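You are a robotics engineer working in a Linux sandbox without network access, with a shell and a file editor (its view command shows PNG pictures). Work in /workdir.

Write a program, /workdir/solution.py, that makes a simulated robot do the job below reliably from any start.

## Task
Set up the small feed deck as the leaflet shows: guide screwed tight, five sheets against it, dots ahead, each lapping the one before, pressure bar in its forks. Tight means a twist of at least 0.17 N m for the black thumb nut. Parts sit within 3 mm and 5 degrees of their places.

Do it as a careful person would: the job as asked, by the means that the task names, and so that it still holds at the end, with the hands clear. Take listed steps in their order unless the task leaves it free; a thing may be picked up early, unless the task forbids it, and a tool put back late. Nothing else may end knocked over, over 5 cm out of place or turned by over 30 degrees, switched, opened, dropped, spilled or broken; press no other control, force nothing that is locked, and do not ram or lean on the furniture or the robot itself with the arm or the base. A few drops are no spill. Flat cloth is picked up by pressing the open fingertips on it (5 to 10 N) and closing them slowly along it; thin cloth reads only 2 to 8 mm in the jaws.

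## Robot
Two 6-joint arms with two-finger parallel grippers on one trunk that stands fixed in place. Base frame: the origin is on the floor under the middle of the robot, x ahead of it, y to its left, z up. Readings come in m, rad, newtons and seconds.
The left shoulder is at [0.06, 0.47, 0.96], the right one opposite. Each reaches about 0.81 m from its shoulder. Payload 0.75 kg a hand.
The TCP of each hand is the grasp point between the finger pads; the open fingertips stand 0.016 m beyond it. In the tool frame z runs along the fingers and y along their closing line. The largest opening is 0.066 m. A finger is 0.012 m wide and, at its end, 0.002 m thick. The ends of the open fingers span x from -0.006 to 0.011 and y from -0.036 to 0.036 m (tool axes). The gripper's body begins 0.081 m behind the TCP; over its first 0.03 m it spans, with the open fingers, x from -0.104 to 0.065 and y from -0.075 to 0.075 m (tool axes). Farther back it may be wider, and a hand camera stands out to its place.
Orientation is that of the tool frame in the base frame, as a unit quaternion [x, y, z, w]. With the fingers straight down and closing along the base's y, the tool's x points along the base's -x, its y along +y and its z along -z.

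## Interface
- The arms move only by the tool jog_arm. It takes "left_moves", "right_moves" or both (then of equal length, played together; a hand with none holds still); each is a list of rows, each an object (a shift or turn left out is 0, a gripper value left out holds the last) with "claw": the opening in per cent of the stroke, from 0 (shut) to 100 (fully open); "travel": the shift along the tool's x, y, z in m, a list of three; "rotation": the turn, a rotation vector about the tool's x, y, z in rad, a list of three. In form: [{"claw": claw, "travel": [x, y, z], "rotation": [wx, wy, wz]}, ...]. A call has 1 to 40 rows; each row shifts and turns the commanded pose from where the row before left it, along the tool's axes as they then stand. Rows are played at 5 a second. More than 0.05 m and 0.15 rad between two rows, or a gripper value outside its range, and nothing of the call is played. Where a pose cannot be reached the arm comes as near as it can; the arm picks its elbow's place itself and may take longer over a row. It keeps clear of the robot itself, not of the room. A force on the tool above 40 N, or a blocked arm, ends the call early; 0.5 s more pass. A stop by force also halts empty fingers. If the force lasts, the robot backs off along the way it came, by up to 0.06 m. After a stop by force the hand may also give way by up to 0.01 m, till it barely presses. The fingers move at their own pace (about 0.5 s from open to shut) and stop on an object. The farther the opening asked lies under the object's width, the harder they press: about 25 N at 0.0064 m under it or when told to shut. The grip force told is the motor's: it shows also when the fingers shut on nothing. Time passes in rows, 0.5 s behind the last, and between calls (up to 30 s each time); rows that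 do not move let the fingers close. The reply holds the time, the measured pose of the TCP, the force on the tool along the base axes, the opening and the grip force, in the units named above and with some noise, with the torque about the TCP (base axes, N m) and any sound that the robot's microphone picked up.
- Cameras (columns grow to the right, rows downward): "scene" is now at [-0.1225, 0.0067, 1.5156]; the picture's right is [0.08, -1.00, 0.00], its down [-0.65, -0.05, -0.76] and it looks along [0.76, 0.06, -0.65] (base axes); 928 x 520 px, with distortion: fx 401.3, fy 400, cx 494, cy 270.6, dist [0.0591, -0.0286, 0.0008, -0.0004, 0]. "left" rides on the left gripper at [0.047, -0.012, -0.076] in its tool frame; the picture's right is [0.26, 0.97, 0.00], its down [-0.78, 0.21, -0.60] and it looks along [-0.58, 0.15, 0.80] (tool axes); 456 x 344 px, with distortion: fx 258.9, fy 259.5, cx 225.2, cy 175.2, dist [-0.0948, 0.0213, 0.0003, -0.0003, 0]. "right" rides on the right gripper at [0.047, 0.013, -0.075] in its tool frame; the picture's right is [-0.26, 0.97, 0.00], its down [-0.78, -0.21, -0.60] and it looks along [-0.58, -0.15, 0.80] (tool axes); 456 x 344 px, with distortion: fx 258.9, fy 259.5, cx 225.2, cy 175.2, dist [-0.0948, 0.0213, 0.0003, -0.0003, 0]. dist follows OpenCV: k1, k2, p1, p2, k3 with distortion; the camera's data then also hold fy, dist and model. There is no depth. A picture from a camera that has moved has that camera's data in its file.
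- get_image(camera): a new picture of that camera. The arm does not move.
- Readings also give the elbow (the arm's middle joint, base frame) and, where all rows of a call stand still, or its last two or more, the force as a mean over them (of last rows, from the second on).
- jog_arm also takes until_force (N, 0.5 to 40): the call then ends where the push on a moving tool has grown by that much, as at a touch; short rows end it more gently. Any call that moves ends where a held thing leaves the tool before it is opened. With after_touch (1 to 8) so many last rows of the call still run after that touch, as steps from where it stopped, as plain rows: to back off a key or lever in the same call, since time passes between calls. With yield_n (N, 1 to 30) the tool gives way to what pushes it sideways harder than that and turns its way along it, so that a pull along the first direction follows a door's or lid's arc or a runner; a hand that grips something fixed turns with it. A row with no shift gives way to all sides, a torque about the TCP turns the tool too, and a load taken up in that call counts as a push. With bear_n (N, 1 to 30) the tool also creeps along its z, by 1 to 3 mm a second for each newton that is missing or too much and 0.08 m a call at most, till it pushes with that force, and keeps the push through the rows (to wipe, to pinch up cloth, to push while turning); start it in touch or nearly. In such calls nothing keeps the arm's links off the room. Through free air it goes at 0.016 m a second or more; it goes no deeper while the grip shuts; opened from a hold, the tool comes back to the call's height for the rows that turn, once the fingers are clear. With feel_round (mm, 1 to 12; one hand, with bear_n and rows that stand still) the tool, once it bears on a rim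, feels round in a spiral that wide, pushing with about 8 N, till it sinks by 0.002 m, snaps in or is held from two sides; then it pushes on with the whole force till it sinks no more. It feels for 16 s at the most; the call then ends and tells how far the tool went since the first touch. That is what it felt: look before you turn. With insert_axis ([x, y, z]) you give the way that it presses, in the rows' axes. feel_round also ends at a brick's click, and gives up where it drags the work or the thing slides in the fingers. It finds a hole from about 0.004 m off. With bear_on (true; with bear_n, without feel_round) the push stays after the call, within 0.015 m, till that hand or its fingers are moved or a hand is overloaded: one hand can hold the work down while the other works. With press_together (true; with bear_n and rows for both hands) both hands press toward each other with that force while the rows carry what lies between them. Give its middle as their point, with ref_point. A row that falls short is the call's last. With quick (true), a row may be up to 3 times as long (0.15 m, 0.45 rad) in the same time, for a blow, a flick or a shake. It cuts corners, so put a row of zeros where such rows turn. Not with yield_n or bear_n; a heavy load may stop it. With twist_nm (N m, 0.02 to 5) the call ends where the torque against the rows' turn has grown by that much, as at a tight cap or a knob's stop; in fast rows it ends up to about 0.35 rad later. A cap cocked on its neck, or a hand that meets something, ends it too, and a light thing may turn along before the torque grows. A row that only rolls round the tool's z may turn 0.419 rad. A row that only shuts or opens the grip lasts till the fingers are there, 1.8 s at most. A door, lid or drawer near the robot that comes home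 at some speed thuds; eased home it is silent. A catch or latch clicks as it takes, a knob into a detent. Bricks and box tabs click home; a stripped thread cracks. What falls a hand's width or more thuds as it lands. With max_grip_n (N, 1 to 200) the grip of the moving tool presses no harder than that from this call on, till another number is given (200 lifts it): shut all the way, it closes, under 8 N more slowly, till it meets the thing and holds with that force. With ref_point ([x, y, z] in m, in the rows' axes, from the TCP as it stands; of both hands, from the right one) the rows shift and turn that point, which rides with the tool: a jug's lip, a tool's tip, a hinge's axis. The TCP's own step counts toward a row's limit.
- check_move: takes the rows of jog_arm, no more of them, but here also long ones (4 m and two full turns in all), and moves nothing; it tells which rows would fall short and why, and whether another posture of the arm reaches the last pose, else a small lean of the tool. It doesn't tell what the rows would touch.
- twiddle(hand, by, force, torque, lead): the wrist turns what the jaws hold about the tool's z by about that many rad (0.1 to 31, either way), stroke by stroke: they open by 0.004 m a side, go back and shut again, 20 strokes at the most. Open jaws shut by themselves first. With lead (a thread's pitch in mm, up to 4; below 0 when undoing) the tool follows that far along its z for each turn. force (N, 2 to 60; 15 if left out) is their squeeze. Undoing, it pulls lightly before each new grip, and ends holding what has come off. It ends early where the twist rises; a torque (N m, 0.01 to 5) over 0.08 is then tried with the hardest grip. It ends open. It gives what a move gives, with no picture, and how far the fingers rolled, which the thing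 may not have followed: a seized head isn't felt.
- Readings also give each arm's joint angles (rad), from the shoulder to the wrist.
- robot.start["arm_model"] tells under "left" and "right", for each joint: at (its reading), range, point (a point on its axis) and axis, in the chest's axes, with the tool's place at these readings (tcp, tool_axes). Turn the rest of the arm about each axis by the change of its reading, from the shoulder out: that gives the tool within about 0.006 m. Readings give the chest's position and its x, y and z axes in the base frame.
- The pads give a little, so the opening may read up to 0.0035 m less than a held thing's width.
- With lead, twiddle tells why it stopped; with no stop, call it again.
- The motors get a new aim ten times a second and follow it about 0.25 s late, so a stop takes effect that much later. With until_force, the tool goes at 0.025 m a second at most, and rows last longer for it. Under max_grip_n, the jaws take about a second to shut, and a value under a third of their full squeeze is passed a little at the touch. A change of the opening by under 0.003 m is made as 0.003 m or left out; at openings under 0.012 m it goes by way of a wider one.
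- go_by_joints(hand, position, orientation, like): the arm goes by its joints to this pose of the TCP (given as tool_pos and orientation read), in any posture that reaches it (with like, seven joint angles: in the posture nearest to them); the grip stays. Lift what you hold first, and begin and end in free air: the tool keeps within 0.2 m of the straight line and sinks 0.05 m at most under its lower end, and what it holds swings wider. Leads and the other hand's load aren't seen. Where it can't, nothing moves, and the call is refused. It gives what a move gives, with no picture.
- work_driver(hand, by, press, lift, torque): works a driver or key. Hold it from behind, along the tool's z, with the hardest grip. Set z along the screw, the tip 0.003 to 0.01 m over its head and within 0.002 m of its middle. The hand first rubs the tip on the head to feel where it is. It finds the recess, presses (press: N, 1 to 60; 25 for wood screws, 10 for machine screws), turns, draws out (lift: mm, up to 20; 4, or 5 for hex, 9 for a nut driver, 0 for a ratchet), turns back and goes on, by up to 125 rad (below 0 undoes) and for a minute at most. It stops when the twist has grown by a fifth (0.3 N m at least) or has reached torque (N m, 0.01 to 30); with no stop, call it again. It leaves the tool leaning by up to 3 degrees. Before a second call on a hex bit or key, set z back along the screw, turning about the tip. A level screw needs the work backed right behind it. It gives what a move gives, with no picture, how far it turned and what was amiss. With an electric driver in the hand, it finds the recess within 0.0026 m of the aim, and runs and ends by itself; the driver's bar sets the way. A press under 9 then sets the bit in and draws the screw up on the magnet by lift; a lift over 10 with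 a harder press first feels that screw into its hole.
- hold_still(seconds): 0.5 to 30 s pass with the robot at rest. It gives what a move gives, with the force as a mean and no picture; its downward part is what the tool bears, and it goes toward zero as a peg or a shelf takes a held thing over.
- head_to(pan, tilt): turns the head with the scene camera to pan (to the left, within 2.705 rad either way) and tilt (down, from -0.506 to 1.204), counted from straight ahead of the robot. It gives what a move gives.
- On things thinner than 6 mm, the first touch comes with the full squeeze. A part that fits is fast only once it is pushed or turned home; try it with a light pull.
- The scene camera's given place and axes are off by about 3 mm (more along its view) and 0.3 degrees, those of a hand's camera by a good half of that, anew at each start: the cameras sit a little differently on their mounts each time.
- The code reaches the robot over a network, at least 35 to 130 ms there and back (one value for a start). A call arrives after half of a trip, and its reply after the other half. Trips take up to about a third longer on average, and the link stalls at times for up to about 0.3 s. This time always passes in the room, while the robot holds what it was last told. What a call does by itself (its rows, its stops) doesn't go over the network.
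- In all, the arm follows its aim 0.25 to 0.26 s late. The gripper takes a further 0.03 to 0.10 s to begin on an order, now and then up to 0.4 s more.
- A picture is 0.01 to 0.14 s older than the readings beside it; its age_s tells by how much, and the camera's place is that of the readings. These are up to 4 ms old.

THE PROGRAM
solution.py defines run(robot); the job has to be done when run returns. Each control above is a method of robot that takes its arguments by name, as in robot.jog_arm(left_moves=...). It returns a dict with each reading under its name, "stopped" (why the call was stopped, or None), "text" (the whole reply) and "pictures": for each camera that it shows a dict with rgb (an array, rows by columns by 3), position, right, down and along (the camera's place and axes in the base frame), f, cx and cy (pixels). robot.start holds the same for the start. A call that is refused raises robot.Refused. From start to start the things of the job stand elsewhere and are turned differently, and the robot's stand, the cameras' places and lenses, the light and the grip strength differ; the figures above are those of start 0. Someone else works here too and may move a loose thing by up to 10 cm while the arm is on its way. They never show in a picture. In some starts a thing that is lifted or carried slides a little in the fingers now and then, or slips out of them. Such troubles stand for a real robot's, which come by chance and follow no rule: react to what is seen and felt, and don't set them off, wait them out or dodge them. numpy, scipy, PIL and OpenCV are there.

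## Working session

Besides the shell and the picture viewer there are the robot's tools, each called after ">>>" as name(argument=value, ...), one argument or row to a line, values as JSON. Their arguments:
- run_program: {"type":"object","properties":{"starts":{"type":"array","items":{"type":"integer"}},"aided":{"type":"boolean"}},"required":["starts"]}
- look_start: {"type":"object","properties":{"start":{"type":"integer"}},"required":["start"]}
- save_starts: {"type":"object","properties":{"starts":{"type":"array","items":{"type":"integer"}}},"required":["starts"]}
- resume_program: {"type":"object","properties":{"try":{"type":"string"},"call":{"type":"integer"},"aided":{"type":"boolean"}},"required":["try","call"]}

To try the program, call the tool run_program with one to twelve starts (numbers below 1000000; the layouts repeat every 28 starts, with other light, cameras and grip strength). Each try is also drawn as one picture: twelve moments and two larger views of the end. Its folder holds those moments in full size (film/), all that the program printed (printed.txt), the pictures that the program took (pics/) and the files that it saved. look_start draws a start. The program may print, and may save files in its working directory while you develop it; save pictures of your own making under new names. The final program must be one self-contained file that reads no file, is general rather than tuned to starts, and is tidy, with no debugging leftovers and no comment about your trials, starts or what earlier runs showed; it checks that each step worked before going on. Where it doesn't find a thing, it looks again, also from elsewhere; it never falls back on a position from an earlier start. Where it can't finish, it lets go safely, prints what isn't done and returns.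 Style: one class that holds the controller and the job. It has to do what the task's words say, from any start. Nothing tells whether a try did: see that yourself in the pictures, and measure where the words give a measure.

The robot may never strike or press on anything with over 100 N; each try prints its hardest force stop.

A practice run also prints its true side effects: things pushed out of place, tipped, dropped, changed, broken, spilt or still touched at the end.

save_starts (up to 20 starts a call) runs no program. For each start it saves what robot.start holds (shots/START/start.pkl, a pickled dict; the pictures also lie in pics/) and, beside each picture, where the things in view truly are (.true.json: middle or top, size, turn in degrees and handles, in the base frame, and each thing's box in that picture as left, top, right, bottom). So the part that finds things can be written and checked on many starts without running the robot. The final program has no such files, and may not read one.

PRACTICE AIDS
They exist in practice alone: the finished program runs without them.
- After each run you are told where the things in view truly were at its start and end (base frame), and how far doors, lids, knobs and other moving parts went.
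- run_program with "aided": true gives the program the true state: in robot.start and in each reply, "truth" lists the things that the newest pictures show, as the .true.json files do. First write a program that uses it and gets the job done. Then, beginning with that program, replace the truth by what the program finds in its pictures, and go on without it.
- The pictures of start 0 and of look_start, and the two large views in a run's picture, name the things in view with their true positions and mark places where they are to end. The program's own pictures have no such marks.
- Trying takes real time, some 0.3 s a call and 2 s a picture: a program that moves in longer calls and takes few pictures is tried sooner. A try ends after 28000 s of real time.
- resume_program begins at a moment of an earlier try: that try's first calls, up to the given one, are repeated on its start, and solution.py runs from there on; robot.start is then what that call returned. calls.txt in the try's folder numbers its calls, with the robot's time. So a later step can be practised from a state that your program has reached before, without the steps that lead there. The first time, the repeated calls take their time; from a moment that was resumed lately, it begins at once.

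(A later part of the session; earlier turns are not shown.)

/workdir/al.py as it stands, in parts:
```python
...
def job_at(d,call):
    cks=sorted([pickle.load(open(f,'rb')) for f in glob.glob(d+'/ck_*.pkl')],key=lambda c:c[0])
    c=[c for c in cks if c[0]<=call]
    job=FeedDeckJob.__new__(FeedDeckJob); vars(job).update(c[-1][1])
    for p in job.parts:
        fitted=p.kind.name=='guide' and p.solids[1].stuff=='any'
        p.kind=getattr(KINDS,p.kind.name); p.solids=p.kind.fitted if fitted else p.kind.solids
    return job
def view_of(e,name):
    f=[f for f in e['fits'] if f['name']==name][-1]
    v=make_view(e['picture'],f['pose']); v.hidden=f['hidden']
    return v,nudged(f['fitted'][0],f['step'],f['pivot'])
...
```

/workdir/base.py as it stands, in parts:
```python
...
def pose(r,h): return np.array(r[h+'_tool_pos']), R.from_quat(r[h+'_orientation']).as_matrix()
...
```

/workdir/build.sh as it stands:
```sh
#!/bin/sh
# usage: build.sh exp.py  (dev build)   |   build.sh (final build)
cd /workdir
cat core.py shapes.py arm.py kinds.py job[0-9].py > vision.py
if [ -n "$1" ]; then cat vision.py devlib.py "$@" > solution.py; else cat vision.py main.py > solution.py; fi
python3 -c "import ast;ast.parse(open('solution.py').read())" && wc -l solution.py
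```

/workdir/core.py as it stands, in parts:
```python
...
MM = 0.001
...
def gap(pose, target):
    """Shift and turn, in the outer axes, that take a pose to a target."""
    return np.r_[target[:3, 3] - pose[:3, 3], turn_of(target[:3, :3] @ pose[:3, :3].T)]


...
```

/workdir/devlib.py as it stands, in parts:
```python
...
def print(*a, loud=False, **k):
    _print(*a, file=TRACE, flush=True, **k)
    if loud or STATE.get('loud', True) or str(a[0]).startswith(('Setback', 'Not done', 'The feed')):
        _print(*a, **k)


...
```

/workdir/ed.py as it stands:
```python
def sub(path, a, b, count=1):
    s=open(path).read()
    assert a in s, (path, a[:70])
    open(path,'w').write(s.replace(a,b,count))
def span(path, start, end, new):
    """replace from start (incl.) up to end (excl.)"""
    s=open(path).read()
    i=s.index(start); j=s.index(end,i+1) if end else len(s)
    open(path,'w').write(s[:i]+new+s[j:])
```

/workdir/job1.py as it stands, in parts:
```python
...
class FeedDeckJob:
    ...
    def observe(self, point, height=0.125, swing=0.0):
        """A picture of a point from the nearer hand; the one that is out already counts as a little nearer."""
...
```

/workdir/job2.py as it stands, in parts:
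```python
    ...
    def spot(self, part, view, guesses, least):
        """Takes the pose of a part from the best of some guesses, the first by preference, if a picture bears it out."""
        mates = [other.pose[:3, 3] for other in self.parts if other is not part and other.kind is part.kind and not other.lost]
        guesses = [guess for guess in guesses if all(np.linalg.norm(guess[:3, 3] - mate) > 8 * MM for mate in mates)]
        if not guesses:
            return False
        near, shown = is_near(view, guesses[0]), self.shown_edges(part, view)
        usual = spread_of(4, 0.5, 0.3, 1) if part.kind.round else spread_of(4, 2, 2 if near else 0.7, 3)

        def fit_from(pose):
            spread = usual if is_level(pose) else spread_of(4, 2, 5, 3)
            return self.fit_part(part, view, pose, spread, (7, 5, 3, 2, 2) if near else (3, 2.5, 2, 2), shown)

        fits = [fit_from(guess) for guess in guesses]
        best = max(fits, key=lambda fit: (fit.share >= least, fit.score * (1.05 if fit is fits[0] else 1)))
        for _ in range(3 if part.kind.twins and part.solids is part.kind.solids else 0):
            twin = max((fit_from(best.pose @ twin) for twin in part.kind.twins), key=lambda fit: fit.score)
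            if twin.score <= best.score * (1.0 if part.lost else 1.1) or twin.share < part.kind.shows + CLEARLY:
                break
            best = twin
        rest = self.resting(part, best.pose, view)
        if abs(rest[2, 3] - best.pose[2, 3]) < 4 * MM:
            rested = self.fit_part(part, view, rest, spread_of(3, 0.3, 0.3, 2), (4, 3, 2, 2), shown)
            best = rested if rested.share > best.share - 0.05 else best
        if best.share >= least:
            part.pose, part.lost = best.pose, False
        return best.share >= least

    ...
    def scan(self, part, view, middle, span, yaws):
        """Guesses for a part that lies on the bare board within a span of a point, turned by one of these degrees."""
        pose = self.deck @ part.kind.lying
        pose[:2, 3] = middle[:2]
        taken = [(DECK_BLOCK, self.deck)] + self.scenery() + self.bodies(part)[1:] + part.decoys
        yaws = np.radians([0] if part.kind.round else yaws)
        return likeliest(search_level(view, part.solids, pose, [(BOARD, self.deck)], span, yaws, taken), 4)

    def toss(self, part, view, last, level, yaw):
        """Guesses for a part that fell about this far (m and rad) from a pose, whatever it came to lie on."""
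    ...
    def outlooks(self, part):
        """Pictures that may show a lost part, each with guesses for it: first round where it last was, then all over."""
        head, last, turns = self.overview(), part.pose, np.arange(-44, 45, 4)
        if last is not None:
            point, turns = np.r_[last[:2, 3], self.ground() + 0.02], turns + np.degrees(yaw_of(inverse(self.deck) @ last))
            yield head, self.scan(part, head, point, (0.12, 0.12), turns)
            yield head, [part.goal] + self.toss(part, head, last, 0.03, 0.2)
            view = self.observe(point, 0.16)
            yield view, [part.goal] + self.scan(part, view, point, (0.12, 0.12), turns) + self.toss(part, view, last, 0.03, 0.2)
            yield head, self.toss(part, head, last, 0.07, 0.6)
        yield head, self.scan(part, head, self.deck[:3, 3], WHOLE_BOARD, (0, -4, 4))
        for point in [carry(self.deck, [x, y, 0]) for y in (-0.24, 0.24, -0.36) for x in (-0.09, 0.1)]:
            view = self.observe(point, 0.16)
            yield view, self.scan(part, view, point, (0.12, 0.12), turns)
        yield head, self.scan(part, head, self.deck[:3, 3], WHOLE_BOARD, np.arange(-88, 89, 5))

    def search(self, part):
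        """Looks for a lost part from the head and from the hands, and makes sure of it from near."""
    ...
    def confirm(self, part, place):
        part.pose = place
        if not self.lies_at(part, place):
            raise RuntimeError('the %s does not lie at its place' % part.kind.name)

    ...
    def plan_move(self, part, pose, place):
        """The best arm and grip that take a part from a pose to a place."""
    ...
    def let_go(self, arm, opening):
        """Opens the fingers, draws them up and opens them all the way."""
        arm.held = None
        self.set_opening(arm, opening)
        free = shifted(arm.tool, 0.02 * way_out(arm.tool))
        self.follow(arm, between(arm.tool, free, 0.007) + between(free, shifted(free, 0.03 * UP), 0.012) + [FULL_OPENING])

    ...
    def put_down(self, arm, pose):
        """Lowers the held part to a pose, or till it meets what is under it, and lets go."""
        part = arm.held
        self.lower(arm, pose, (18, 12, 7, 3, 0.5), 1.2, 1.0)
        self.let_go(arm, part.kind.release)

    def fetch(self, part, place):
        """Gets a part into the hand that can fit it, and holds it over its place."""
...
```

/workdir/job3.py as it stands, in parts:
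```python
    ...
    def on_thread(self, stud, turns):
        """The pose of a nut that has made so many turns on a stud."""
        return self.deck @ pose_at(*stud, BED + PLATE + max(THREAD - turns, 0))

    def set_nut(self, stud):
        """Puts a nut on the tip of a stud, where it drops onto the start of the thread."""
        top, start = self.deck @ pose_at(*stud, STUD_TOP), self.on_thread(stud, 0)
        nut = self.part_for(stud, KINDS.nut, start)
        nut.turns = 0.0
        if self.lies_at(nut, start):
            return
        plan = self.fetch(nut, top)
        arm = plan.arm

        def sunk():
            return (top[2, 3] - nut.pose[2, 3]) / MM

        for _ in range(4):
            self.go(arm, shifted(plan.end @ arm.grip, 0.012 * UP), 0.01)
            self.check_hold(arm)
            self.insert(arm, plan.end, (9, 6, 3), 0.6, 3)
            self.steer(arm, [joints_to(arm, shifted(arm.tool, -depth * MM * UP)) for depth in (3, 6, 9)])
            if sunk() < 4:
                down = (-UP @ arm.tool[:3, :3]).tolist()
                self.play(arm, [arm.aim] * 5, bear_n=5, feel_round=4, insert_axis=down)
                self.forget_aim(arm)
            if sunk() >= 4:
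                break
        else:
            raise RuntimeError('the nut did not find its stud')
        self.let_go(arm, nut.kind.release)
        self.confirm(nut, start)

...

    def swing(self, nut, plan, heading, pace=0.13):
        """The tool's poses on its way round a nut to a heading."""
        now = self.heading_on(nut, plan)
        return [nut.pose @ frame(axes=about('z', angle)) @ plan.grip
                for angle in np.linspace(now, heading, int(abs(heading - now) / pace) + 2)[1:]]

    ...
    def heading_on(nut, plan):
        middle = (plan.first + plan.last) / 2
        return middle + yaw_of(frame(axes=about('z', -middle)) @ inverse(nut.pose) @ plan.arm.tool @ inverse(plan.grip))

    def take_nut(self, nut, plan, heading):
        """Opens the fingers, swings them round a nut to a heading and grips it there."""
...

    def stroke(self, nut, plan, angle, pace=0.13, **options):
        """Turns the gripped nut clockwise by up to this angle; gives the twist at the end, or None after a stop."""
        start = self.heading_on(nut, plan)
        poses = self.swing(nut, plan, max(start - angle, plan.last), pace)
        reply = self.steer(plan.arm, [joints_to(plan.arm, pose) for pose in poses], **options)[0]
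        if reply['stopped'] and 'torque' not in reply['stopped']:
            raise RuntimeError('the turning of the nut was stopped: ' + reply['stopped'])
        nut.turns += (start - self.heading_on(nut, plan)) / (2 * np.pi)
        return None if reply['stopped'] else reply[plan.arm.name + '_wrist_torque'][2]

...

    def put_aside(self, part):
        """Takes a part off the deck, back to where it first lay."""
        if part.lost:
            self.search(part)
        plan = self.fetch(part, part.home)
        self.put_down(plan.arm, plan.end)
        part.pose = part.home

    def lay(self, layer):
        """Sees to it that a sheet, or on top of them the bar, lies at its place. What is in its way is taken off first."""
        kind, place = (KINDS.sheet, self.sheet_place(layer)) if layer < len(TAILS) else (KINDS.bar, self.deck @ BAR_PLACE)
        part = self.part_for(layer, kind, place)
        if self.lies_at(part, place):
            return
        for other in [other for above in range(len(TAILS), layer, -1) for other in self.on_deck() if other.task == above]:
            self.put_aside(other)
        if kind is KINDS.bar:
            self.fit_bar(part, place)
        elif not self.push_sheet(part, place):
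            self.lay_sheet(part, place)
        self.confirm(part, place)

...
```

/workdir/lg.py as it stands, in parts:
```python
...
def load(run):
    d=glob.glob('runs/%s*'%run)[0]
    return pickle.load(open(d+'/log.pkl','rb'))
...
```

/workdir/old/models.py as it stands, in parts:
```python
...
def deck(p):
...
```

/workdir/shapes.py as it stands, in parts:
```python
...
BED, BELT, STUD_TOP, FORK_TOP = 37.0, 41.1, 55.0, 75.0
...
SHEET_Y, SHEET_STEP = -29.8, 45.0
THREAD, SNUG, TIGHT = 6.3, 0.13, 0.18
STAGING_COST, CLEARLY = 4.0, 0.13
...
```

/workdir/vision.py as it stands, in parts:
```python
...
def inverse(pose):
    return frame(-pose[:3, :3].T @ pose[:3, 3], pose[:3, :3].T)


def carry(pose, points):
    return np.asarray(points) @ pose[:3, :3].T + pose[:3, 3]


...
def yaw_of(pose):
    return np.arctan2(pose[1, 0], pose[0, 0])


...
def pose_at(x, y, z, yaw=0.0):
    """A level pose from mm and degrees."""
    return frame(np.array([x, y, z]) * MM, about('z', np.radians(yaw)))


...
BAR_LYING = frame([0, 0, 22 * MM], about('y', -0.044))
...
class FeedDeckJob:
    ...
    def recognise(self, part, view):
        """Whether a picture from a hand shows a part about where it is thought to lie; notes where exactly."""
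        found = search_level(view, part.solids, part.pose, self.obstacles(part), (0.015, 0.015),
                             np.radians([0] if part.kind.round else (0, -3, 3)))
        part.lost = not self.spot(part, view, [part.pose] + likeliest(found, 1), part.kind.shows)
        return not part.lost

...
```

```bash
cd /workdir; cat devlib.py full.py; cat ed.py tr.sh al.py; ls runs | tail -20; nproc
```

```text
# ================================================================ development only
import pickle, time, copy, traceback, os
np.set_printoptions(suppress=True, precision=2, linewidth=200)
LOG = []      # pictures
STATE = {'calls': 0}
_print = print
TRACE = open('trace.txt', 'w')


def print(*a, loud=False, **k):
    _print(*a, file=TRACE, flush=True, **k)
    if loud or STATE.get('loud', True) or str(a[0]).startswith(('Setback', 'Not done', 'The feed')):
        _print(*a, **k)


def mm(pose):
    return np.r_[pose[:3, 3] * 1000, np.degrees(turn_of(pose))]


def gmm(a, b):
    g = gap(a, b)
    return np.r_[g[:3] * 1000, np.degrees(g[3:])]


RNG = np.random.default_rng()


def inject(kw):
    job = STATE.get('job')
    arm = next((a for a in job.arms if a.held), None) if job else None
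    if arm is None:
        STATE['fuse'] = None
        return False
    rows = kw.get(arm.name + '_moves')
    kind = arm.held.kind
    if STATE.get('fuse') is None:
        go = RNG.random() < DROPS.get(kind.name, 0) and STATE.get('dropped', 0) < DROPS.get('max', 5) and STATE.get('n' + kind.name, 0) < DROPS.get('each', 3)
        STATE['fuse'] = int(RNG.integers(*DROPS.get('rows', (2, 26)))) if go else 10 ** 6
    if not rows or 'bear_n' in kw:
        return False
    if STATE['fuse'] >= len(rows):
        STATE['fuse'] -= len(rows)
        return False
    k = STATE['fuse']
    STATE['fuse'] = 10 ** 6
    STATE['dropped'] = STATE.get('dropped', 0) + 1
    STATE['n' + kind.name] = STATE.get('n' + kind.name, 0) + 1
    rows = [dict(r) for r in rows[:k + 3]]
    rows[k]['claw'] = min(100.0, 100 * (kind.width + 0.012) / 0.066)
    kw[arm.name + '_moves'] = rows + [{}, {'claw': 0.0}]
    print('   INJECT drop of %s at call %d row %d' % (kind.name, STATE['calls'] + 1, k))
    STATE.setdefault('drops', []).append(kind.name[0])
    return True


class Spy:
    def __init__(self, robot):
        self._r = robot
        self.start = robot.start
        self.Refused = robot.Refused
        self.last = robot.start
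        self.truth = robot.start.get('truth')

    def __getattr__(self, name):
        f = getattr(self._r, name)

        def call(**kw):
            cut = inject(kw) if name == 'jog_arm' else False
            r = f(**kw)
            if cut:
                r['stopped'] = 'the held thing has left the tool (injected)'
            STATE['calls'] += 1
            if 'truth' in r:
                self.truth = r['truth']
            if name == 'get_image':
                LOG.append(dict(call=STATE['calls'], cam=kw['camera'], picture=r['pictures'][kw['camera']], truth=r.get('truth'), fits=[],
                                last={k: v for k, v in self.last.items() if k not in ('pictures', 'truth', 'text')}))
            elif 'time_s' in r:
                self.last = r
                if r.get('stopped'):
                    print('   [%d] %s stopped: %s' % (STATE['calls'], name, r['stopped']))
                if 'out of reach' in r['text']:
                    print('   [%d] CLIP %s' % (STATE['calls'], [l for l in r['text'].split('\n') if 'out of reach' in l][0][-110:]))
                if 'sound' in r and r['sound']:
                    print('   [%d] sound: %s' % (STATE['calls'], r['sound']))
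            return r
        return call


_fit_edges = fit_edges


def fit_edges(view, fitted, others, pivot, spread, *a, **k):
    r = _fit_edges(view, fitted, others, pivot, spread, *a, **k)
    for i in range(len(LOG) - 1, max(-1, len(LOG) - 8), -1):
        e = LOG[i]
        if e['picture']['rgb'].shape == view.rgb.shape and np.array_equal(e['picture']['rgb'][::40, ::40], view.rgb[::40, ::40]):
            name = next((n for n in ('DECK', 'GUIDE', 'FITTED_GUIDE', 'NUT', 'SHEET', 'BAR') if len(globals()[n]) == len(fitted[0][0]) and np.allclose(globals()[n][0].high, fitted[0][0][0].high)), '?')
            e['fits'].append(dict(name=name, pose=view.pose.copy(), hidden=view.hidden, fitted=copy.deepcopy([p for _, p in fitted]), step=r.step, share=r.share, count=r.count,
                                  pivot=np.array(pivot), spread=spread,
                                  px=r.edges.pixels if hasattr(r, 'edges') else np.zeros((0, 2)), good=r.good))
            if STATE.get('verbose', True):
                print('      pic %d %s fit %s share %.2f n %d step %s' % (i, e['cam'], name, r.share, r.count, np.r_[r.step[:3] * 1000, np.degrees(r.step[3:])].round(1)))
            break
    return r


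def checkpoint(job, name):
    state = {k: v for k, v in vars(job).items() if k != 'robot'}
    pickle.dump((STATE['calls'], state), open('ck_%s.pkl' % name, 'wb'))
    print('== checkpoint %s at call %d, t %.0f' % (name, STATE['calls'], job.robot.last['time_s']))


def restore(cls, robot, path):
    job = cls.__new__(cls)
    STATE['calls'], state = pickle.load(open(path, 'rb'))
    vars(job).update(state)
    job.robot = robot
    for p in job.parts:
        p.kind = getattr(KINDS, p.kind.name)
    return job


def part_of(job, name, i=0):
    return [p for p in job.parts if p.kind.name == name][i]


def ondeck(job, pose):
    return mm(inverse(job.deck) @ pose)


def truth_of(job, name, near=None):
    T = [t for t in (job.robot.truth or []) if name in t['name']]
    if near is not None:
        T.sort(key=lambda t: np.linalg.norm(np.array(t['centre']) - near))
    return T


def run(robot):
    spy = Spy(robot)
    t0 = time.process_time()
    try:
        dev_run(spy)
    except Exception:
        print(traceback.format_exc()[-700:], loud=True)
    finally:
        pickle.dump(LOG, open('log.pkl', 'wb'))
        print('calls %d pictures %d cpu %.0f t %.0f' % (STATE['calls'], len(LOG), time.process_time() - t0, spy.last['time_s']), loud=True)


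def tr(job, name, near=None):
    return [(t['centre'], t['yaw'], t['tilt']) for t in truth_of(job, name, near)[:1]]


RESUME = None
DROPS = {}
UPTO = 99
STATE['verbose'] = True
STATE['loud'] = False


def report(job):
    for p in job.parts:
        if not p.lost and job.deck is not None:
            print('   %s %s %s' % (p.kind.name, p.task, ondeck(job, p.pose)))


def traced(cls, names):
    def wrap(name):
        f = getattr(cls, name)

        def g(self, *a, **k):
            c0 = STATE['calls']
            try:
                r = f(self, *a, **k)
            except Exception as e:
                print('  [%d-%d] %s raised %s' % (c0, STATE['calls'], name, e))
                raise
            extra = ''
            arm = next((x for x in a if isinstance(x, SimpleNamespace) and hasattr(x, 'side')), None)
            if name == 'settle':
                extra = '%s %s' % (r, gmm(a[1], arm.tool))
            elif name in ('plan',):
                extra = 'inf' if r.cost == np.inf else '%s cost %.1f staged %s grip %s end %s' % (r.arm.name, r.cost, r.staged, mm(r.grip), ondeck(self, r.end))
            elif name == 'plan_strokes':
                extra = 'inf' if r.cost == np.inf else '%s pitch %.0f from %.0f to %.0f' % (r.arm.name, np.degrees(np.arccos(-r.grip[2, 2])), np.degrees(r.first), np.degrees(r.last))
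            elif name == 'stroke':
                p = a[1]
                last = self.robot.last
                extra = 'turns %.2f %s %s w %.1f miss %s F %s T %s' % (a[0].turns, r, [t['yaw'] for t in truth_of(self, 'nut', a[0].pose[:3, 3])[:1]], 1000 * p.arm.width, 1000 * ((p.arm.tool @ inverse(p.grip))[:3, 3] - a[0].pose[:3, 3]), last[p.arm.name + '_wrist_force'], last[p.arm.name + '_wrist_torque'])
            elif name in ('check_hold', 'lower'):
                last = self.robot.last
                extra = str(r) + ' held %s w %.1f F %s' % (ondeck(self, arm.held.pose), 1000 * arm.width, last[arm.name + '_wrist_force'])
            elif name in ('recognise', 'lies_at', 'search', 'push_sheet') and a[0].pose is not None:
                extra = '%s %s %s' % (r, a[0].kind.name, ondeck(self, a[0].pose))
                if self.robot.truth:
                    e = held_error(self, None, a[0])
                    extra += ' err %s' % (e if e is None else e.round(1))
            elif name in ('droop', 'locate_hand'):
                extra = str(r)
            print('  [%d-%d] %s %s' % (c0, STATE['calls'], name, extra))
            return r
        setattr(cls, name, g)
    for name in names:
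        wrap(name)


traced(FeedDeckJob, 'put_aside settle plan plan_strokes stroke check_hold lower recognise lies_at pick let_go search free_hands travel push_sheet'.split())


CENTRE = dict(guide=(0, 0, 10.5), nut=(0, 0, 7), sheet=(0, 0, 1.3), bar=(0, 0, 0))
_play = FeedDeckJob.play


def held_error(job, arm, part):
    c = carry(part.pose, np.array(CENTRE[part.kind.name]) * MM)
    T = truth_of(job, part.kind.name, c)
    d = [t for t in (job.robot.truth or []) if t['name'] == 'small feed deck']
    if d:
        STATE['deck_off'] = np.array(d[0]['centre']) - carry(job.deck, [0, 0, 0.038])
    if not T or np.linalg.norm(T[0]['centre'] - c) > 0.2:
        return None
    return np.r_[(T[0]['centre'] - c - STATE.get('deck_off', 0)) * 1000, T[0]['tilt'], np.degrees(np.arccos(min(part.pose[2, 2], 1))), T[0]['yaw'], np.degrees(yaw_of(part.pose))]


def play(self, arm, aims, **options):
    part = arm.held
    try:
        return _play(self, arm, aims, **options)
    finally:
        if part and self.robot.truth:
            e = held_error(self, arm, part)
            if e is not None:
                print('         held %d %s err %s w %.1f z %.0f' % (STATE['calls'], part.kind.name, e.round(1), 1000 * arm.width, ondeck(self, part.pose)[2]))


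FeedDeckJob.play = play


_steer = FeedDeckJob.steer


def steer(self, arm, path, **options):
    lead = arm.lead
    r = _steer(self, arm, path, **options)
    J = [j for j in path if not np.isscalar(j)]
    if J:
        now = joints_for(arm.side, arm.read)
        f = lambda v: str((1000 * v).round().astype(int).tolist()).replace(' ', '')
        print('         steer %d want %s miss %s lead %s way %s reach %.0f' % (STATE['calls'], f(J[-1] - r[1]), f(now - J[-1]), f(lead), f(r[2] / 1000), 1000 * np.linalg.norm(wrist_of(arm.side, arm.aim))))
    return r


FeedDeckJob.steer = steer


def verdict(job):
    job.overview()
    T = job.robot.truth
    if not T:
        return
    d = [t for t in T if t['name'] == 'small feed deck'][0]
    D = frame([d['centre'][0], d['centre'][1], 0.736], about('z', yaw_of(job.deck)))
    out = []
    for name, places in (('guide', [(2.0, 78.5, 46)]), ('nut', [(47.4, 90, 46), (-77.6, 90, 46)]), ('bar', [(107.3, 0, 66.5)]),
                         ('sheet', [(100 - 45 * k, -30, 44 if k else 42) for k in range(5)])):
        P = [carry(inverse(D), t['centre']) * 1000 for t in T if name in t['name']]
        for place in places:
            if P:
                e = min((p - place for p in P), key=np.linalg.norm)
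                out.append('%s%s' % (name[0], '.' if np.hypot(*e[:2]) < 1.5 and abs(e[2]) < 1.2 else str(e.round().astype(int).tolist()).replace(' ', '')))
            else:
                out.append(name[0] + '?')
    print(' '.join(out), loud=True)


def dev_run(robot):
    job, first = FeedDeckJob(robot) if not RESUME else restore(FeedDeckJob, robot, RESUME[0]), RESUME[1] if RESUME else 0
    STATE['job'] = job
    steps = job.steps()
    done = []
    for i, step in list(enumerate(steps))[first:UPTO]:
        print('#### step %d %s' % (i, step[0]))
        if not job.attempt(*step[1:]):
            break
        done.append(i)
        if i == 0:
            print('deck', mm(job.deck))
            report(job)
        checkpoint(job, str(i + 1))
    job.attempt(job.withdraw)
    report(job)
    print('done', done[-1:], ''.join(STATE.get('drops', [])), loud=True)
    verdict(job)
def sub(path, a, b, count=1):
    s=open(path).read()
    assert a in s, (path, a[:70])
    open(path,'w').write(s.replace(a,b,count))
def span(path, start, end, new):
    """replace from start (incl.) up to end (excl.)"""
    s=open(path).read()
    i=s.index(start); j=s.index(end,i+1) if end else len(s)
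    open(path,'w').write(s[:i]+new+s[j:])
#!/bin/sh
# tr.sh RUN from to [filter]: condensed trace between two patterns
grep -v "steer \| pic \|settle\|travel \$\|let_go\|free_hands\|push_sheet False" runs/$1/trace.txt | awk "/$2/{f=1} f{print} /$3/{if(f)exit}" | sed 's/  */ /g' | cut -c1-${4:-150}
import sys,glob,pickle
from dbg import *
def job_at(d,call):
    cks=sorted([pickle.load(open(f,'rb')) for f in glob.glob(d+'/ck_*.pkl')],key=lambda c:c[0])
    c=[c for c in cks if c[0]<=call]
    job=FeedDeckJob.__new__(FeedDeckJob); vars(job).update(c[-1][1])
    for p in job.parts:
        fitted=p.kind.name=='guide' and p.solids[1].stuff=='any'
        p.kind=getattr(KINDS,p.kind.name); p.solids=p.kind.fitted if fitted else p.kind.solids
    return job
def view_of(e,name):
    f=[f for f in e['fits'] if f['name']==name][-1]
    v=make_view(e['picture'],f['pose']); v.hidden=f['hidden']
    return v,nudged(f['fitted'][0],f['step'],f['pivot'])
if __name__=='__main__':
    d='runs/047_start106'; L=pickle.load(open(d+'/log.pkl','rb'))
    for i,e in enumerate(L):
        if e['call'] in (384,386,416,418,426,428,497,499,422,424,456,495,491) and any(f['name']=='SHEET' for f in e['fits']):
            job=job_at(d,e['call']); v,pose=view_of(e,'SHEET')
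            part=min([p for p in job.parts if p.kind.name=='sheet'],key=lambda p:np.linalg.norm(p.pose[:3,3]-pose[:3,3]))
            if 380<e['call']<419 or e['call'] in (426,428): part=min([p for p in job.parts if p.kind.name=='sheet'],key=lambda p:np.linalg.norm(carry(inverse(job.deck),p.pose[:3,3])[:2]-[-.064,.274]))
            shown=job.shown_edges(part,v); out=[]
            for dx in (0,38,-38):
                f=job.fit_part(part,v,pose@pose_at(dx,0,0),spread_of(4,2,2 if is_level(pose) else 5,3),(7,5,3,2,2),shown)
                out.append('%d: %.2f %4.0f'%(dx,f.share,f.score))
            print(i,e['call'],e['cam'],carry(inverse(job.deck),pose[:3,3])*1000,*out,sep=' | ')
044_start43
044_start46
044_start52
044_start72
045_start43
046_start43
047_start100
047_start101
047_start102
047_start103
047_start104
047_start105
047_start106
047_start107
047_start108
047_start109
047_start110
047_start111
048_start104
049_start104
2
```

```bash
cd /workdir; cat dbg.py | head -30; ./build.sh full.py; python3 al.py
```

```text
from vision import *
import pickle
from show import mosaic
np.set_printoptions(suppress=True,precision=2,linewidth=200)
def toolpose(r,h): return frame(r[h+'_tool_pos'],Rotation.from_quat(r[h+'_orientation']).as_matrix())
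def logview(l):
    v=make_view(l[2]); h=l[1]
    if h!='scene':
        v.tool=toolpose(l[3],h); v.mount=inverse(v.tool)@v.pose
        hide_fingers(v,v.mount,l[3][h+'_gripper_width'])
    return v
def draw(v,res,sc=2,flip=True,mask=False,txt=''):
    im=cv2.resize(np.uint8(v.rgb[:,:,::-1]),None,fx=sc,fy=sc,interpolation=cv2.INTER_CUBIC)
    if mask:
        g=np.stack(np.meshgrid(np.arange(-1,1,0.02),np.arange(-0.8,0.8,0.02)),-1).reshape(-1,2)
        X=carry(v.pose,np.c_[g,np.ones(len(g))])
        for u in project(v,X[~in_sight(v,X)]): cv2.circle(im,tuple(int(a) for a in (u+0.5)*sc),1,(0,255,255),-1)
    for r in (res if isinstance(res,list) else [res]):
        if r is None or not hasattr(r,'edges'): continue
        e=r.edges
        for u,n,g,o,m in zip(e.pixels,e.normals,r.good,r.offsets,r.misses):
            u=u+n*(o-m)
            cv2.circle(im,tuple(int(a*16) for a in (u+0.5)*sc-0.5),12,(0,255,0) if g else (0,0,255),-1,cv2.LINE_AA,4)
    if flip: im=np.ascontiguousarray(im[::-1,::-1])
    cv2.putText(im,txt,(5,18),0,0.6,(0,255,255),2)
    return im
2041 solution.py
53 | 384 | left | [-71.41 140.97  32.62] | 0: 0.65  278 | 38: 0.94  435 | -38: 0.44  139
54 | 386 | left | [-70.93 139.88  33.07] | 0: 0.66  273 | 38: 0.93  413 | -38: 0.63  191
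59 | 416 | right | [-33.86 -30.42  42.8 ] | 0: 0.53  114 | 38: 0.80  276 | -38: 0.43   81
60 | 418 | right | [-34.01 -30.31  42.8 ] | 0: 0.65  158 | 38: 1.00  364 | -38: 0.41   63
62 | 422 | right | [ 54.29 -30.37  45.98] | 0: 0.60  155 | 38: 0.33   34 | -38: 0.51  124
63 | 424 | right | [ 10.64 -30.36  46.21] | 0: 0.55  135 | 38: 0.33   18 | -38: 0.57  150
64 | 426 | right | [-33.98 -30.39  42.9 ] | 0: 0.52  111 | 38: 0.80  279 | -38: 0.43   75
65 | 428 | right | [-34.02 -30.42  42.93] | 0: 0.00    0 | 38: 0.84  144 | -38: 0.38   41
71 | 456 | right | [-79.06 -29.38  42.97] | 0: 0.85  262 | 38: 0.51  131 | -38: 0.69  220
78 | 491 | right | [105.73 -32.64  41.92] | 0: 0.41   52 | 38: 0.40   34 | -38: 0.25    1
80 | 495 | right | [ 10.88 -30.34  45.89] | 0: 0.49   90 | 38: 0.38   54 | -38: 0.51  112
81 | 497 | right | [-34.66 -30.41  46.22] | 0: 0.42   70 | 38: 0.92  223 | -38: 0.32   16
82 | 499 | right | [-34.5  -30.85  46.32] | 0: 0.20  -82 | 38: 0.92  296 | -38: 0.13 -110
```

```bash
cd /workdir; grep -n "bar" runs/047_start100/trace.txt | cut -c1-170 | head -50
```

```text
87:   bar None [  88.11 -350.56   21.5    -0.     -0.06   -5.6 ]
904:#### step 11 the pressure bar in its forks
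905:  [454-454] lies_at False bar [  88.11 -350.56   21.5    -0.     -0.06   -5.6 ]
915:  [457-457] recognise True bar [  85.88 -350.34   21.32   -0.01   -0.17   -4.81]
956:  [479-479] recognise True bar [  21.2  -272.89   21.04    0.17    0.   -179.66]
966:  [481-481] recognise True bar [  21.81 -272.94   21.61    1.09    0.   -179.57]
1025:  [514-514] recognise True bar [101.11 -56.2   72.69  -4.81   4.05  99.65]
1026:  [512-514] lies_at False bar [101.11 -56.2   72.69  -4.81   4.05  99.65]
1027:Setback: the bar does not lie at its place.
1034:  [517-517] lies_at False bar [101.11 -56.2   72.69  -4.81   4.05  99.65]
1042:  [519-519] recognise True bar [102.48 -55.68  68.26  -6.55   5.64  98.38]
1085:  [543-543] recognise True bar [ -40.95 -289.57   21.28    0.      0.25   -1.93]
1139:  [571-571] recognise True bar [109.05   0.76  66.53   0.53   0.54 -89.08]
1140:  [569-571] lies_at True bar [109.05   0.76  66.53   0.53   0.54 -89.08]
1167:  [577-577] put_aside raised no hand can take the bar to its place
1168:Setback: no hand can take the bar to its place.
1208:  [589-589] recognise False bar [144.94  -0.84  35.45  -0.52  -0.5  -92.17]
1215:  [591-591] recognise True bar [145.03 -11.24  41.8   -0.37  -0.4  -84.87]
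1216:  [584-591] search None bar [145.03 -11.24  41.8   -0.37  -0.4  -84.87]
1218:  [584-591] put_aside raised no hand can take the bar to its place
1219:Setback: no hand can take the bar to its place.
1260:  [603-603] recognise False bar [160.27  -0.91  21.57  -0.08  -0.08 -91.58]
1267:  [605-605] recognise True bar [151.21  -7.06  20.78  -2.07  -1.85 -96.45]
1268:  [598-605] search None bar [151.21  -7.06  20.78  -2.07  -1.85 -96.45]
1270:  [598-605] put_aside raised no hand can take the bar to its place
1271:Setback: no hand can take the bar to its place.
1888:  [873-873] recognise True bar [111.7   -2.11  63.78  -0.69  -0.68 -91.14]
1889:  [868-873] search None bar [111.7   -2.11  63.78  -0.69  -0.68 -91.14]
1896:  [875-875] recognise True bar [110.97  -1.47  64.51  -0.5   -0.49 -90.98]
1897:  [873-875] lies_at True bar [110.97  -1.47  64.51  -0.5   -0.49 -90.98]
1899:#### step 12 the last check of the sheets and the bar
1950:  [887-887] recognise True bar [110.97  -1.36  64.64  -0.54  -0.53 -90.88]
1951:  [885-887] lies_at True bar [110.97  -1.36  64.64  -0.54  -0.53 -90.88]
1960:   bar 5 [110.97  -1.36  64.64  -0.54  -0.53 -90.88]
```

```bash
cd /workdir; sed -n 940,967p runs/047_start100/trace.txt | grep -v steer | cut -c1-170
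```

```text
  [472-474] settle False [-1.3  -0.61 -0.36  0.07 -0.08  0.16]
  [474-475] settle True [-0.01  0.51 -0.14  0.09  0.03  0.05]
  [467-475] lower True held [ -40.   -289.51   22.37    0.09   -2.49    0.05] w 7.0 F [-7.2, -3.5, 0.3]
  [475-477] let_go 
  [477-477] plan right cost 2.6 staged False grip [  29.46    0.      7.47   -0.   -152.     -0.  ] end [107.3   -0.    66.    31.3  -31.3  -85.99]
  [477-478] travel 
      pic 81 right fit DECK share 0.00 n 0 step [0. 0. 0. 0. 0. 0.]
      pic 81 right fit BAR share 0.12 n 54 step [ 0.3  0.8  3.7 -0.3  4.5  2.4]
      pic 81 right fit BAR share 0.56 n 244 step [ 0.5  3.1 -0.4 -0.   3.4 -1.3]
      pic 81 right fit BAR share 0.63 n 305 step [ 0.2  2.2 -0.1  0.  -0.7  1.7]
      pic 81 right fit BAR share 0.63 n 300 step [ 0.2  0.  -0.5  0.  -0.1 -0. ]
  [479-479] recognise True bar [  21.2  -272.89   21.04    0.17    0.   -179.66]
  [477-479] pick 
  [479-479] plan right cost 2.5 staged False grip [  26.54   -0.      9.11 -177.27    0.     31.26] end [107.3   -0.    66.    37.5  -37.5  -84.22]
  [479-480] travel 
      pic 82 right fit DECK share 1.00 n 12 step [-0.1 -0.6 -0.7 -0.1  0.  -0. ]
      pic 82 right fit BAR share 0.70 n 314 step [ 0.8 -0.   0.5  0.  -0.9  0.1]
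      pic 82 right fit BAR share 0.70 n 314 step [ 2.9 -0.   0.5  0.  -0.9  0.1]
      pic 82 right fit BAR share 0.82 n 318 step [-0. -0.  0. -0. -0.  0.]
      pic 82 right fit BAR share 0.69 n 309 step [-0.3  0.   0.1  0.  -0.7 -0. ]
  [481-481] recognise True bar [  21.81 -272.94   21.61    1.09    0.   -179.57]
```

```bash
cd /workdir; cat > t4.py <<'E'
from al import *
d='runs/047_start100'; L=pickle.load(open(d+'/log.pkl','rb'))
for i in (81,82):
    e=L[i]; job=job_at(d,e['call']); v,pose=view_of(e,'BAR')
    part=[p for p in job.parts if p.kind.name=='bar'][0]
    part.pose=job.deck@pose_at(-40,-290,0)@BAR_LYING
    f0=job.fit_part
    def fp(part,view,pose,*a):
        r=f0(part,view,pose,*a); print('   ',np.r_[carry(inverse(job.deck),r.pose[:3,3])*1000,np.degrees(yaw_of(inverse(job.deck)@r.pose))].round(1),'%.2f %.0f'%(r.share,r.score)); return r
    job.fit_part=fp
    print(job.recognise(part,v),(inverse(job.deck)@part.pose)[:3,3]*1000,np.degrees(yaw_of(inverse(job.deck)@part.pose)))
E
python3 t4.py
```

```text
    [ -39.6 -289.2   25.7    2.4] 0.12 -59
    [ -39.1 -273.7   21.6   -1.3] 0.56 188
    [  21.1 -272.9   20.6 -179.6] 0.63 252
    [  20.8 -275.7   17.6   -1.7] 0.28 33
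    [ -99.2 -273.7   20.4    0.5] 0.64 130
    [ -38.8 -273.2   20.8    0.4] 0.72 280
    [ -38.9 -273.3   20.9 -179.6] 0.64 163
    [  81.5 -272.5   19.5 -179.7] 0.31 50
    [  21.2 -272.9   20.6 -179.6] 0.63 252
    [  21.4 -272.8   19.8    0.3] 0.30 46
    [ -99.2 -273.7   20.     0.5] 0.64 129
    [ -38.8 -273.3   21.1    0.4] 0.73 283
True [ -38.84 -273.25   21.09] 0.36461191215744265
    [ -39.6 -289.7   22.5   -3.1] 0.11 -66
    [ -38.  -273.4   20.6    0.5] 0.82 298
    [  22.  -273.    21.6 -179.6] 0.70 272
    [  21.4 -272.9   22.4    0.6] 0.37 89
    [ -98.2 -273.9   20.     0.5] 0.66 100
    [ -38.5 -273.3   21.4    0.4] 0.84 304
True [ -38.51 -273.34   21.37] 0.41446135354056457
```

```bash
cd /workdir; cat e22.py; cat runs/049_start104/printed.txt | cut -c1-150 | head -70; cat nts.py; python3 nts.py 047 | cut -c1-190
```

```text
def info(self, nut, plan):
    l = self.robot.last
    T = np.array(l[plan.arm.name + '_wrist_torque'])
    return '%.0f:%s/%.2f' % (np.degrees(self.heading_on(nut, plan)), int(truth_of(self, 'nut', nut.pose[:3, 3])[0]['yaw']), -T @ plan.arm.tool[:3, 2])


def screw_nut(self, stud):
    seat = self.on_thread(stud, THREAD)
    nut = self.part_of(stud)
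    nut.pose = seat
    plan = self.plan_strokes(nut)
    nut.pose = self.on_thread(stud, min(nut.turns, THREAD - 1))
    arm, grip = plan.arm, frame(axes=about('z', plan.first)) @ plan.grip
    self.travel(arm, self.vantage(nut.pose @ grip, nut))
    self.locate_hand(arm, self.look(arm))
    self.come_down(arm, nut, grip, nut.kind.release, watch=False)
    while nut.turns < 5.8:
        nut.pose = self.on_thread(stud, min(nut.turns, THREAD - 1))
        self.take_nut(nut, plan, plan.first)
        self.stroke(nut, plan, min(2 * np.pi, (5.88 - nut.turns) * 2 * np.pi))
    checkpoint(self, 'x')
    for heading, n in ((plan.first, 22), (plan.first - 0.7, 9), (plan.first - 1.5, 9)):
        self.take_nut(nut, plan, heading)
        out = [info(self, nut, plan)]
        for _ in range(n):
            self.stroke(nut, plan, 0.05, 0.05)
            out.append(info(self, nut, plan))
        self.take_in(arm, self.robot.hold_still(seconds=2))
        out.append('held ' + info(self, nut, plan))
        print(*out, 'w %.1f' % (1000 * arm.width), loud=True)


FeedDeckJob.screw_nut = screw_nut
RESUME = ('/workdir/runs/047_start104/ck_3.pkl', 3)
UPTO = 4
ATTEMPTS = 1
verdict = lambda job: None
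21:127/-0.09 19:124/0.06 16:121/0.02 13:118/0.10 10:115/0.04 8:113/0.12 5:110/0.16 3:108/0.12 -0:105/0.11 -3:103/0.19 -5:101/0.22 -8:98/0.25 -10:96/0.
-19:92/0.10 -21:92/0.33 -24:92/0.29 -27:91/0.25 -29:91/0.20 -32:91/0.24 -35:91/0.15 -38:91/0.05 -41:91/0.22 -43:91/0.27 held -43:91/0.19 w 23.4
-65:91/-0.05 -68:91/0.11 -71:91/0.16 -73:91/0.27 -75:91/0.36 -78:91/0.38 -80:91/0.36 -83:90/0.32 -85:90/0.31 -87:90/0.27 held -87:90/0.17 w 23.9
done [3] 
calls 211 pictures 1 cpu 3 t 416
"""nut statistics: python3 nt.py PREFIX..."""
import sys,glob,re,pickle,numpy as np
for d in [d for p in sys.argv[1:] for d in sorted(glob.glob('runs/%s*'%p))]:
    t=open(d+'/trace.txt').read(); log=pickle.load(open(d+'/log.pkl','rb'))
    g={h:[e['last'][h+'_gripper_force'] for e in log if e['cam']==h and 0.02<e['last'][h+'_gripper_width']<0.0245 or e['cam']==h and e['last'][h+'_gripper_width']<0.008] for h in ('left','right')}
    out=d[5:]+' grip '+' '.join('%s%.0f'%(h[0],np.max(v)) for h,v in g.items() if v)
    for blk in t.split('#### step')[1:]:
        if 'tight' not in blk.split('\n')[0]: continue
        p=re.search(r'plan_strokes (\w)\w+ pitch (\d+)',blk); S=re.findall(r'stroke turns ([\d.]+) (\S+) ',blk); Y=[float(y) for y in re.findall(r'stroke turns [\d.]+ \S+ \[(\S+)\]',blk)]; Y=['']*len(S) if len(Y)!=len(S) else ['(%d)'%((y-Y[-1]+180)%360-180) for y in Y]
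        idle=[float(b) for a,b in S if b!='None' and float(a)<5.3]
        if p and idle: out+=' | %s%s idle %.2f~%.2f @%s:'%(p.group(1),p.group(2),np.median(idle),np.std(idle),next((a for a,b in S if b=='None'),'-'))+' '.join(('s' if b=='None' else b)+y for (a,b),y in zip(S,Y) if float(a)>=5.3 and (b=='None' or float(b)>0.14))
    print(out)
047_start100 grip l34 r34 | l0 idle 0.09~0.01 @6.04:s 0.32 | l0 idle 0.07~0.01 @6.06:s 0.37
047_start101 grip r34 | l0 idle 0.10~0.03 @6.15:s 0.39 | l0 idle 0.12~0.03 @6.08:s 0.15 s 0.28 s 0.44
047_start102 grip r29 | r25 idle 0.09~0.02 @5.96:s 0.42 | r0 idle 0.08~0.03 @6.15:s 0.18 s s 0.29
047_start103 grip r34 | l10 idle 0.11~0.02 @6.15:s 0.3 | l0 idle 0.10~0.03 @6.81:s s 0.33
047_start104 grip r28 | l10 idle 0.10~0.02 @5.97:s s s 0.16 s 0.19 s 0.16 s 0.19 s 0.18 s 0.22 s 0.19 s 0.23 s 0.2 s s 0.26 s 0.2 s 0.19 s 0.22 s 0.23 s 0.21 s 0.17 s 0.18 s 0.23 s 0.21 s 0.
047_start105 grip l33 r33 | l0 idle 0.07~0.02 @6.05:s 0.19 s 0.17 s 0.32 | l0 idle 0.05~0.02 @6.03:s 0.35
047_start106 grip r34 | l18 idle 0.12~0.02 @6.04:0.15 s 0.25 s 0.19 s 0.5 | l0 idle 0.14~0.03 @6.07:s 0.25 s 0.34
047_start107 grip r34 | l37 idle 0.08~0.04 @5.97:s 0.36 | l0 idle 0.08~0.02 @6.04:s 0.38
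047_start108 grip r22 | l0 idle 0.09~0.02 @6.68:s 0.27 | l0 idle 0.11~0.03 @6.04:s 0.28 s 0.15 s 0.37
047_start109 grip r32 | l0 idle 0.06~0.04 @6.02:s 0.17 s 0.25 | l0 idle 0.08~0.02 @6.18:0.26 s s 0.24 s 0.3
047_start110 grip r34 | l0 idle 0.08~0.02 @6.05:s 0.19 s 0.27 | l0 idle 0.11~0.02 @6.23:s 0.26 s 0.2 s 0.3
047_start111 grip r28 | r31 idle 0.08~0.03 @6.04:s s 0.21 s 0.34 | l0 idle 0.10~0.02 @6.24:s 0.16 s 0.18 s s 0.18 s 0.2 s 0.22 s 0.34
```

```bash
cd /workdir; cat > p5.py <<'E'
from ed import *
sub('job2.py','''        fits = [fit_from(guess) for guess in guesses]
''','''        def worth(fit):
            step = np.ones(6) if part.pose is None else gap(part.pose, fit.pose)
            return fit.score * (1 + 0.08 * (abs(step[5]) < 1) + 0.08 * (np.linalg.norm(step[:2]) < 0.025))

        fits = [fit_from(guess) for guess in guesses]
''')
sub('job2.py','''for twin in part.kind.twins), key=lambda fit: fit.score)
            if twin.score <= best.score * (1.0 if part.lost else 1.1) or twin.share''','''for twin in part.kind.twins), key=worth)
            if worth(twin) <= worth(best) or twin.share''')
sub('job2.py','''        """Takes the pose of a part from the best of some guesses, the first by preference, if a picture bears it out."""
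''','''        """Takes the pose of a part from the best of some guesses, the first by preference, if a picture bears it out.

        Poses that look much the same are tried too; of these, one that is like the last known pose counts for more.
        """
''')
sub('job2.py','''            yield head, self.scan(part, head, point, (0.12, 0.12), turns)
            yield head, [part.goal] + self.toss(part, head, last, 0.03, 0.2)
            view = self.observe(point, 0.16)
            yield view, [part.goal] + self.scan(part, view, point, (0.12, 0.12), turns) + self.toss(part, view, last, 0.03, 0.2)
''','''            known = [last, part.goal]
            yield head, known + self.scan(part, head, point, (0.12, 0.12), turns)
            yield head, self.toss(part, head, last, 0.03, 0.2)
            view = self.observe(point, 0.16)
            yield view, known + self.scan(part, view, point, (0.12, 0.12), turns) + self.toss(part, view, last, 0.03, 0.2)
''')
span('job3.py','''    def screw_nut(self, stud):''','''    def screw_nut(self, stud):'''[:0]+'''        seat = self.on_thread(stud, THREAD)''','''    def tighten(self, nut, plan):
        """Grips a snug nut anew and turns it on in small steps; gives the hardest twist that two readings agree on."""
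        self.take_nut(nut, plan, min(max(self.heading_on(nut, plan), plan.last + 0.7), plan.first))
        twists = [0.0]
        for _ in range(8):
            twists = sorted(twists + [self.stroke(nut, plan, 0.06)])[-2:]
            if twists[0] > AMPLE:
                break
        return np.mean(twists)

    def screw_nut(self, stud):
        """Runs a nut down stroke by stroke till it is snug, and then twists it tight."""
''')
span('job3.py','''            self.take_nut(nut, plan, plan.first)
            twist, idle''','''        self.let_go(arm, nut.kind.release)
        self.confirm(nut, seat)''','''            idle = None
            if twist < SNUG:
                self.take_nut(nut, plan, plan.first)
                idle = self.stroke(nut, plan, 2 * np.pi, twist_nm=SNUG)
            if idle is None or nut.turns > THREAD - 0.1:
                twist = self.tighten(nut, plan) - np.median(friction)
            elif nut.turns < THREAD - 1:
                friction.append(idle)
''')
sub('job3.py','''    def stroke(self, nut, plan, angle, pace=0.13, **options):''','''    def stroke(self, nut, plan, angle, **options):''')
sub('job3.py','''max(start - angle, plan.last), pace)''','''max(start - angle, plan.last))''')
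sub('job3.py','''    def swing(self, nut, plan, heading, pace=0.13):''','''    def swing(self, nut, plan, heading):''')
sub('job3.py','''int(abs(heading - now) / pace) + 2)''','''int(abs(heading - now) / 0.13) + 2)''')
sub('shapes.py','''THREAD, SNUG, TIGHT = 6.3, 0.13, 0.18''','''THREAD, SNUG, TIGHT, AMPLE = 6.3, 0.13, 0.18, 0.37''')
span('job3.py','''    def put_aside(self, part):''','''    def lay(self, layer):''','''    def put_aside(self, part):
        """Takes a part off the deck, back to where it first lay or to a stage on the board."""
        if part.lost:
            self.search(part)
        places = [part.home] + [self.deck @ stage for stage in part.kind.stages if stage[2, 3] < BED * MM]
        place = min(places, key=lambda place: self.plan_move(part, part.pose, place).cost)
        plan = self.fetch(part, place)
        self.put_down(plan.arm, plan.end)
        part.pose = place

''')
E
cp -r job1.py job2.py job3.py core.py shapes.py arm.py kinds.py /tmp/; mkdir -p old/v5; cp job1.py job2.py job3.py core.py shapes.py arm.py kinds.py old/v5/; python3 p5.py; sed -n '/def swing/,/nut.pose, nut.landmark/p' job3.py; ./build.sh full.py; python3 t4.py | grep -v "^  "
```

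```text
    def swing(self, nut, plan, heading):
        """The tool's poses on its way round a nut to a heading."""
        now = self.heading_on(nut, plan)
        return [nut.pose @ frame(axes=about('z', angle)) @ plan.grip
                for angle in np.linspace(now, heading, int(abs(heading - now) / 0.13) + 2)[1:]]

    @staticmethod
    def heading_on(nut, plan):
        middle = (plan.first + plan.last) / 2
        return middle + yaw_of(frame(axes=about('z', -middle)) @ inverse(nut.pose) @ plan.arm.tool @ inverse(plan.grip))

    def take_nut(self, nut, plan, heading):
        """Opens the fingers, swings them round a nut to a heading and grips it there."""
        for _ in range(3):
            poses = self.swing(nut, plan, heading)
            self.follow(plan.arm, [nut.kind.release] + poses)
            self.reach(plan.arm, poses[-1], 1.6, 1.6, 4)
            self.set_opening(plan.arm, 0.0, max_grip_n=nut.kind.force)
            if self.holds(plan.arm, nut.kind):
                return
        nut.lost = True
        raise RuntimeError('the nut was not between the fingers')

    def stroke(self, nut, plan, angle, **options):
        """Turns the gripped nut clockwise by up to this angle; gives the twist at the end, or None after a stop."""
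        start = self.heading_on(nut, plan)
        poses = self.swing(nut, plan, max(start - angle, plan.last))
        reply = self.steer(plan.arm, [joints_to(plan.arm, pose) for pose in poses], **options)[0]
        if reply['stopped'] and 'torque' not in reply['stopped']:
            raise RuntimeError('the turning of the nut was stopped: ' + reply['stopped'])
        nut.turns += (start - self.heading_on(nut, plan)) / (2 * np.pi)
        return None if reply['stopped'] else reply[plan.arm.name + '_wrist_torque'][2]

    def tighten(self, nut, plan):
        """Grips a snug nut anew and turns it on in small steps; gives the hardest twist that two readings agree on."""
        self.take_nut(nut, plan, min(max(self.heading_on(nut, plan), plan.last + 0.7), plan.first))
        twists = [0.0]
        for _ in range(8):
            twists = sorted(twists + [self.stroke(nut, plan, 0.06)])[-2:]
            if twists[0] > AMPLE:
                break
        return np.mean(twists)

    def screw_nut(self, stud):
        """Runs a nut down stroke by stroke till it is snug, and then twists it tight."""
        seat = self.on_thread(stud, THREAD)
        nut = self.part_for(stud, KINDS.nut, self.on_thread(stud, self.part_of(stud).turns))
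        if np.linalg.norm(gap(nut.pose, seat)[:2]) > 8 * MM:
            self.set_nut(stud)
        nut.pose = seat
        plan = self.plan_strokes(nut)
        if plan.cost == np.inf:
            raise RuntimeError('no hand can turn the nut')
        nut.pose = self.on_thread(stud, min(nut.turns, THREAD - 1))
        arm, grip = plan.arm, frame(axes=about('z', plan.first)) @ plan.grip
        self.travel(arm, self.vantage(nut.pose @ grip, nut))
        self.locate_hand(arm, self.look(arm))
        self.come_down(arm, nut, grip, nut.kind.release, watch=False)
        friction, twist, limit = [0.08], 0.0, max(nut.turns + 0.7, THREAD + 1.7)
        while twist < TIGHT or nut.turns < THREAD - 1:
            if nut.turns > limit:
                raise RuntimeError('the nut does not come tight')
            nut.pose = self.on_thread(stud, min(nut.turns, THREAD - 1))
            idle = None
            if twist < SNUG:
                self.take_nut(nut, plan, plan.first)
                idle = self.stroke(nut, plan, 2 * np.pi, twist_nm=SNUG)
            if idle is None or nut.turns > THREAD - 0.1:
                twist = self.tighten(nut, plan) - np.median(friction)
            elif nut.turns < THREAD - 1:
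                friction.append(idle)
        self.let_go(arm, nut.kind.release)
        self.confirm(nut, seat)
        nut.pose, nut.landmark = seat, True
2062 solution.py
True [ -38.84 -273.25   21.09] 0.36461191215744265
True [ -38.51 -273.34   21.37] 0.41446135354056457
```

```bash
cd /workdir; python3 - <<'E'
from ed import *
sub('job3.py','[self.stroke(nut, plan, 0.06)])','[self.stroke(nut, plan, 0.06) or 0.0])')
E
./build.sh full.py
```

```text
2062 solution.py
```

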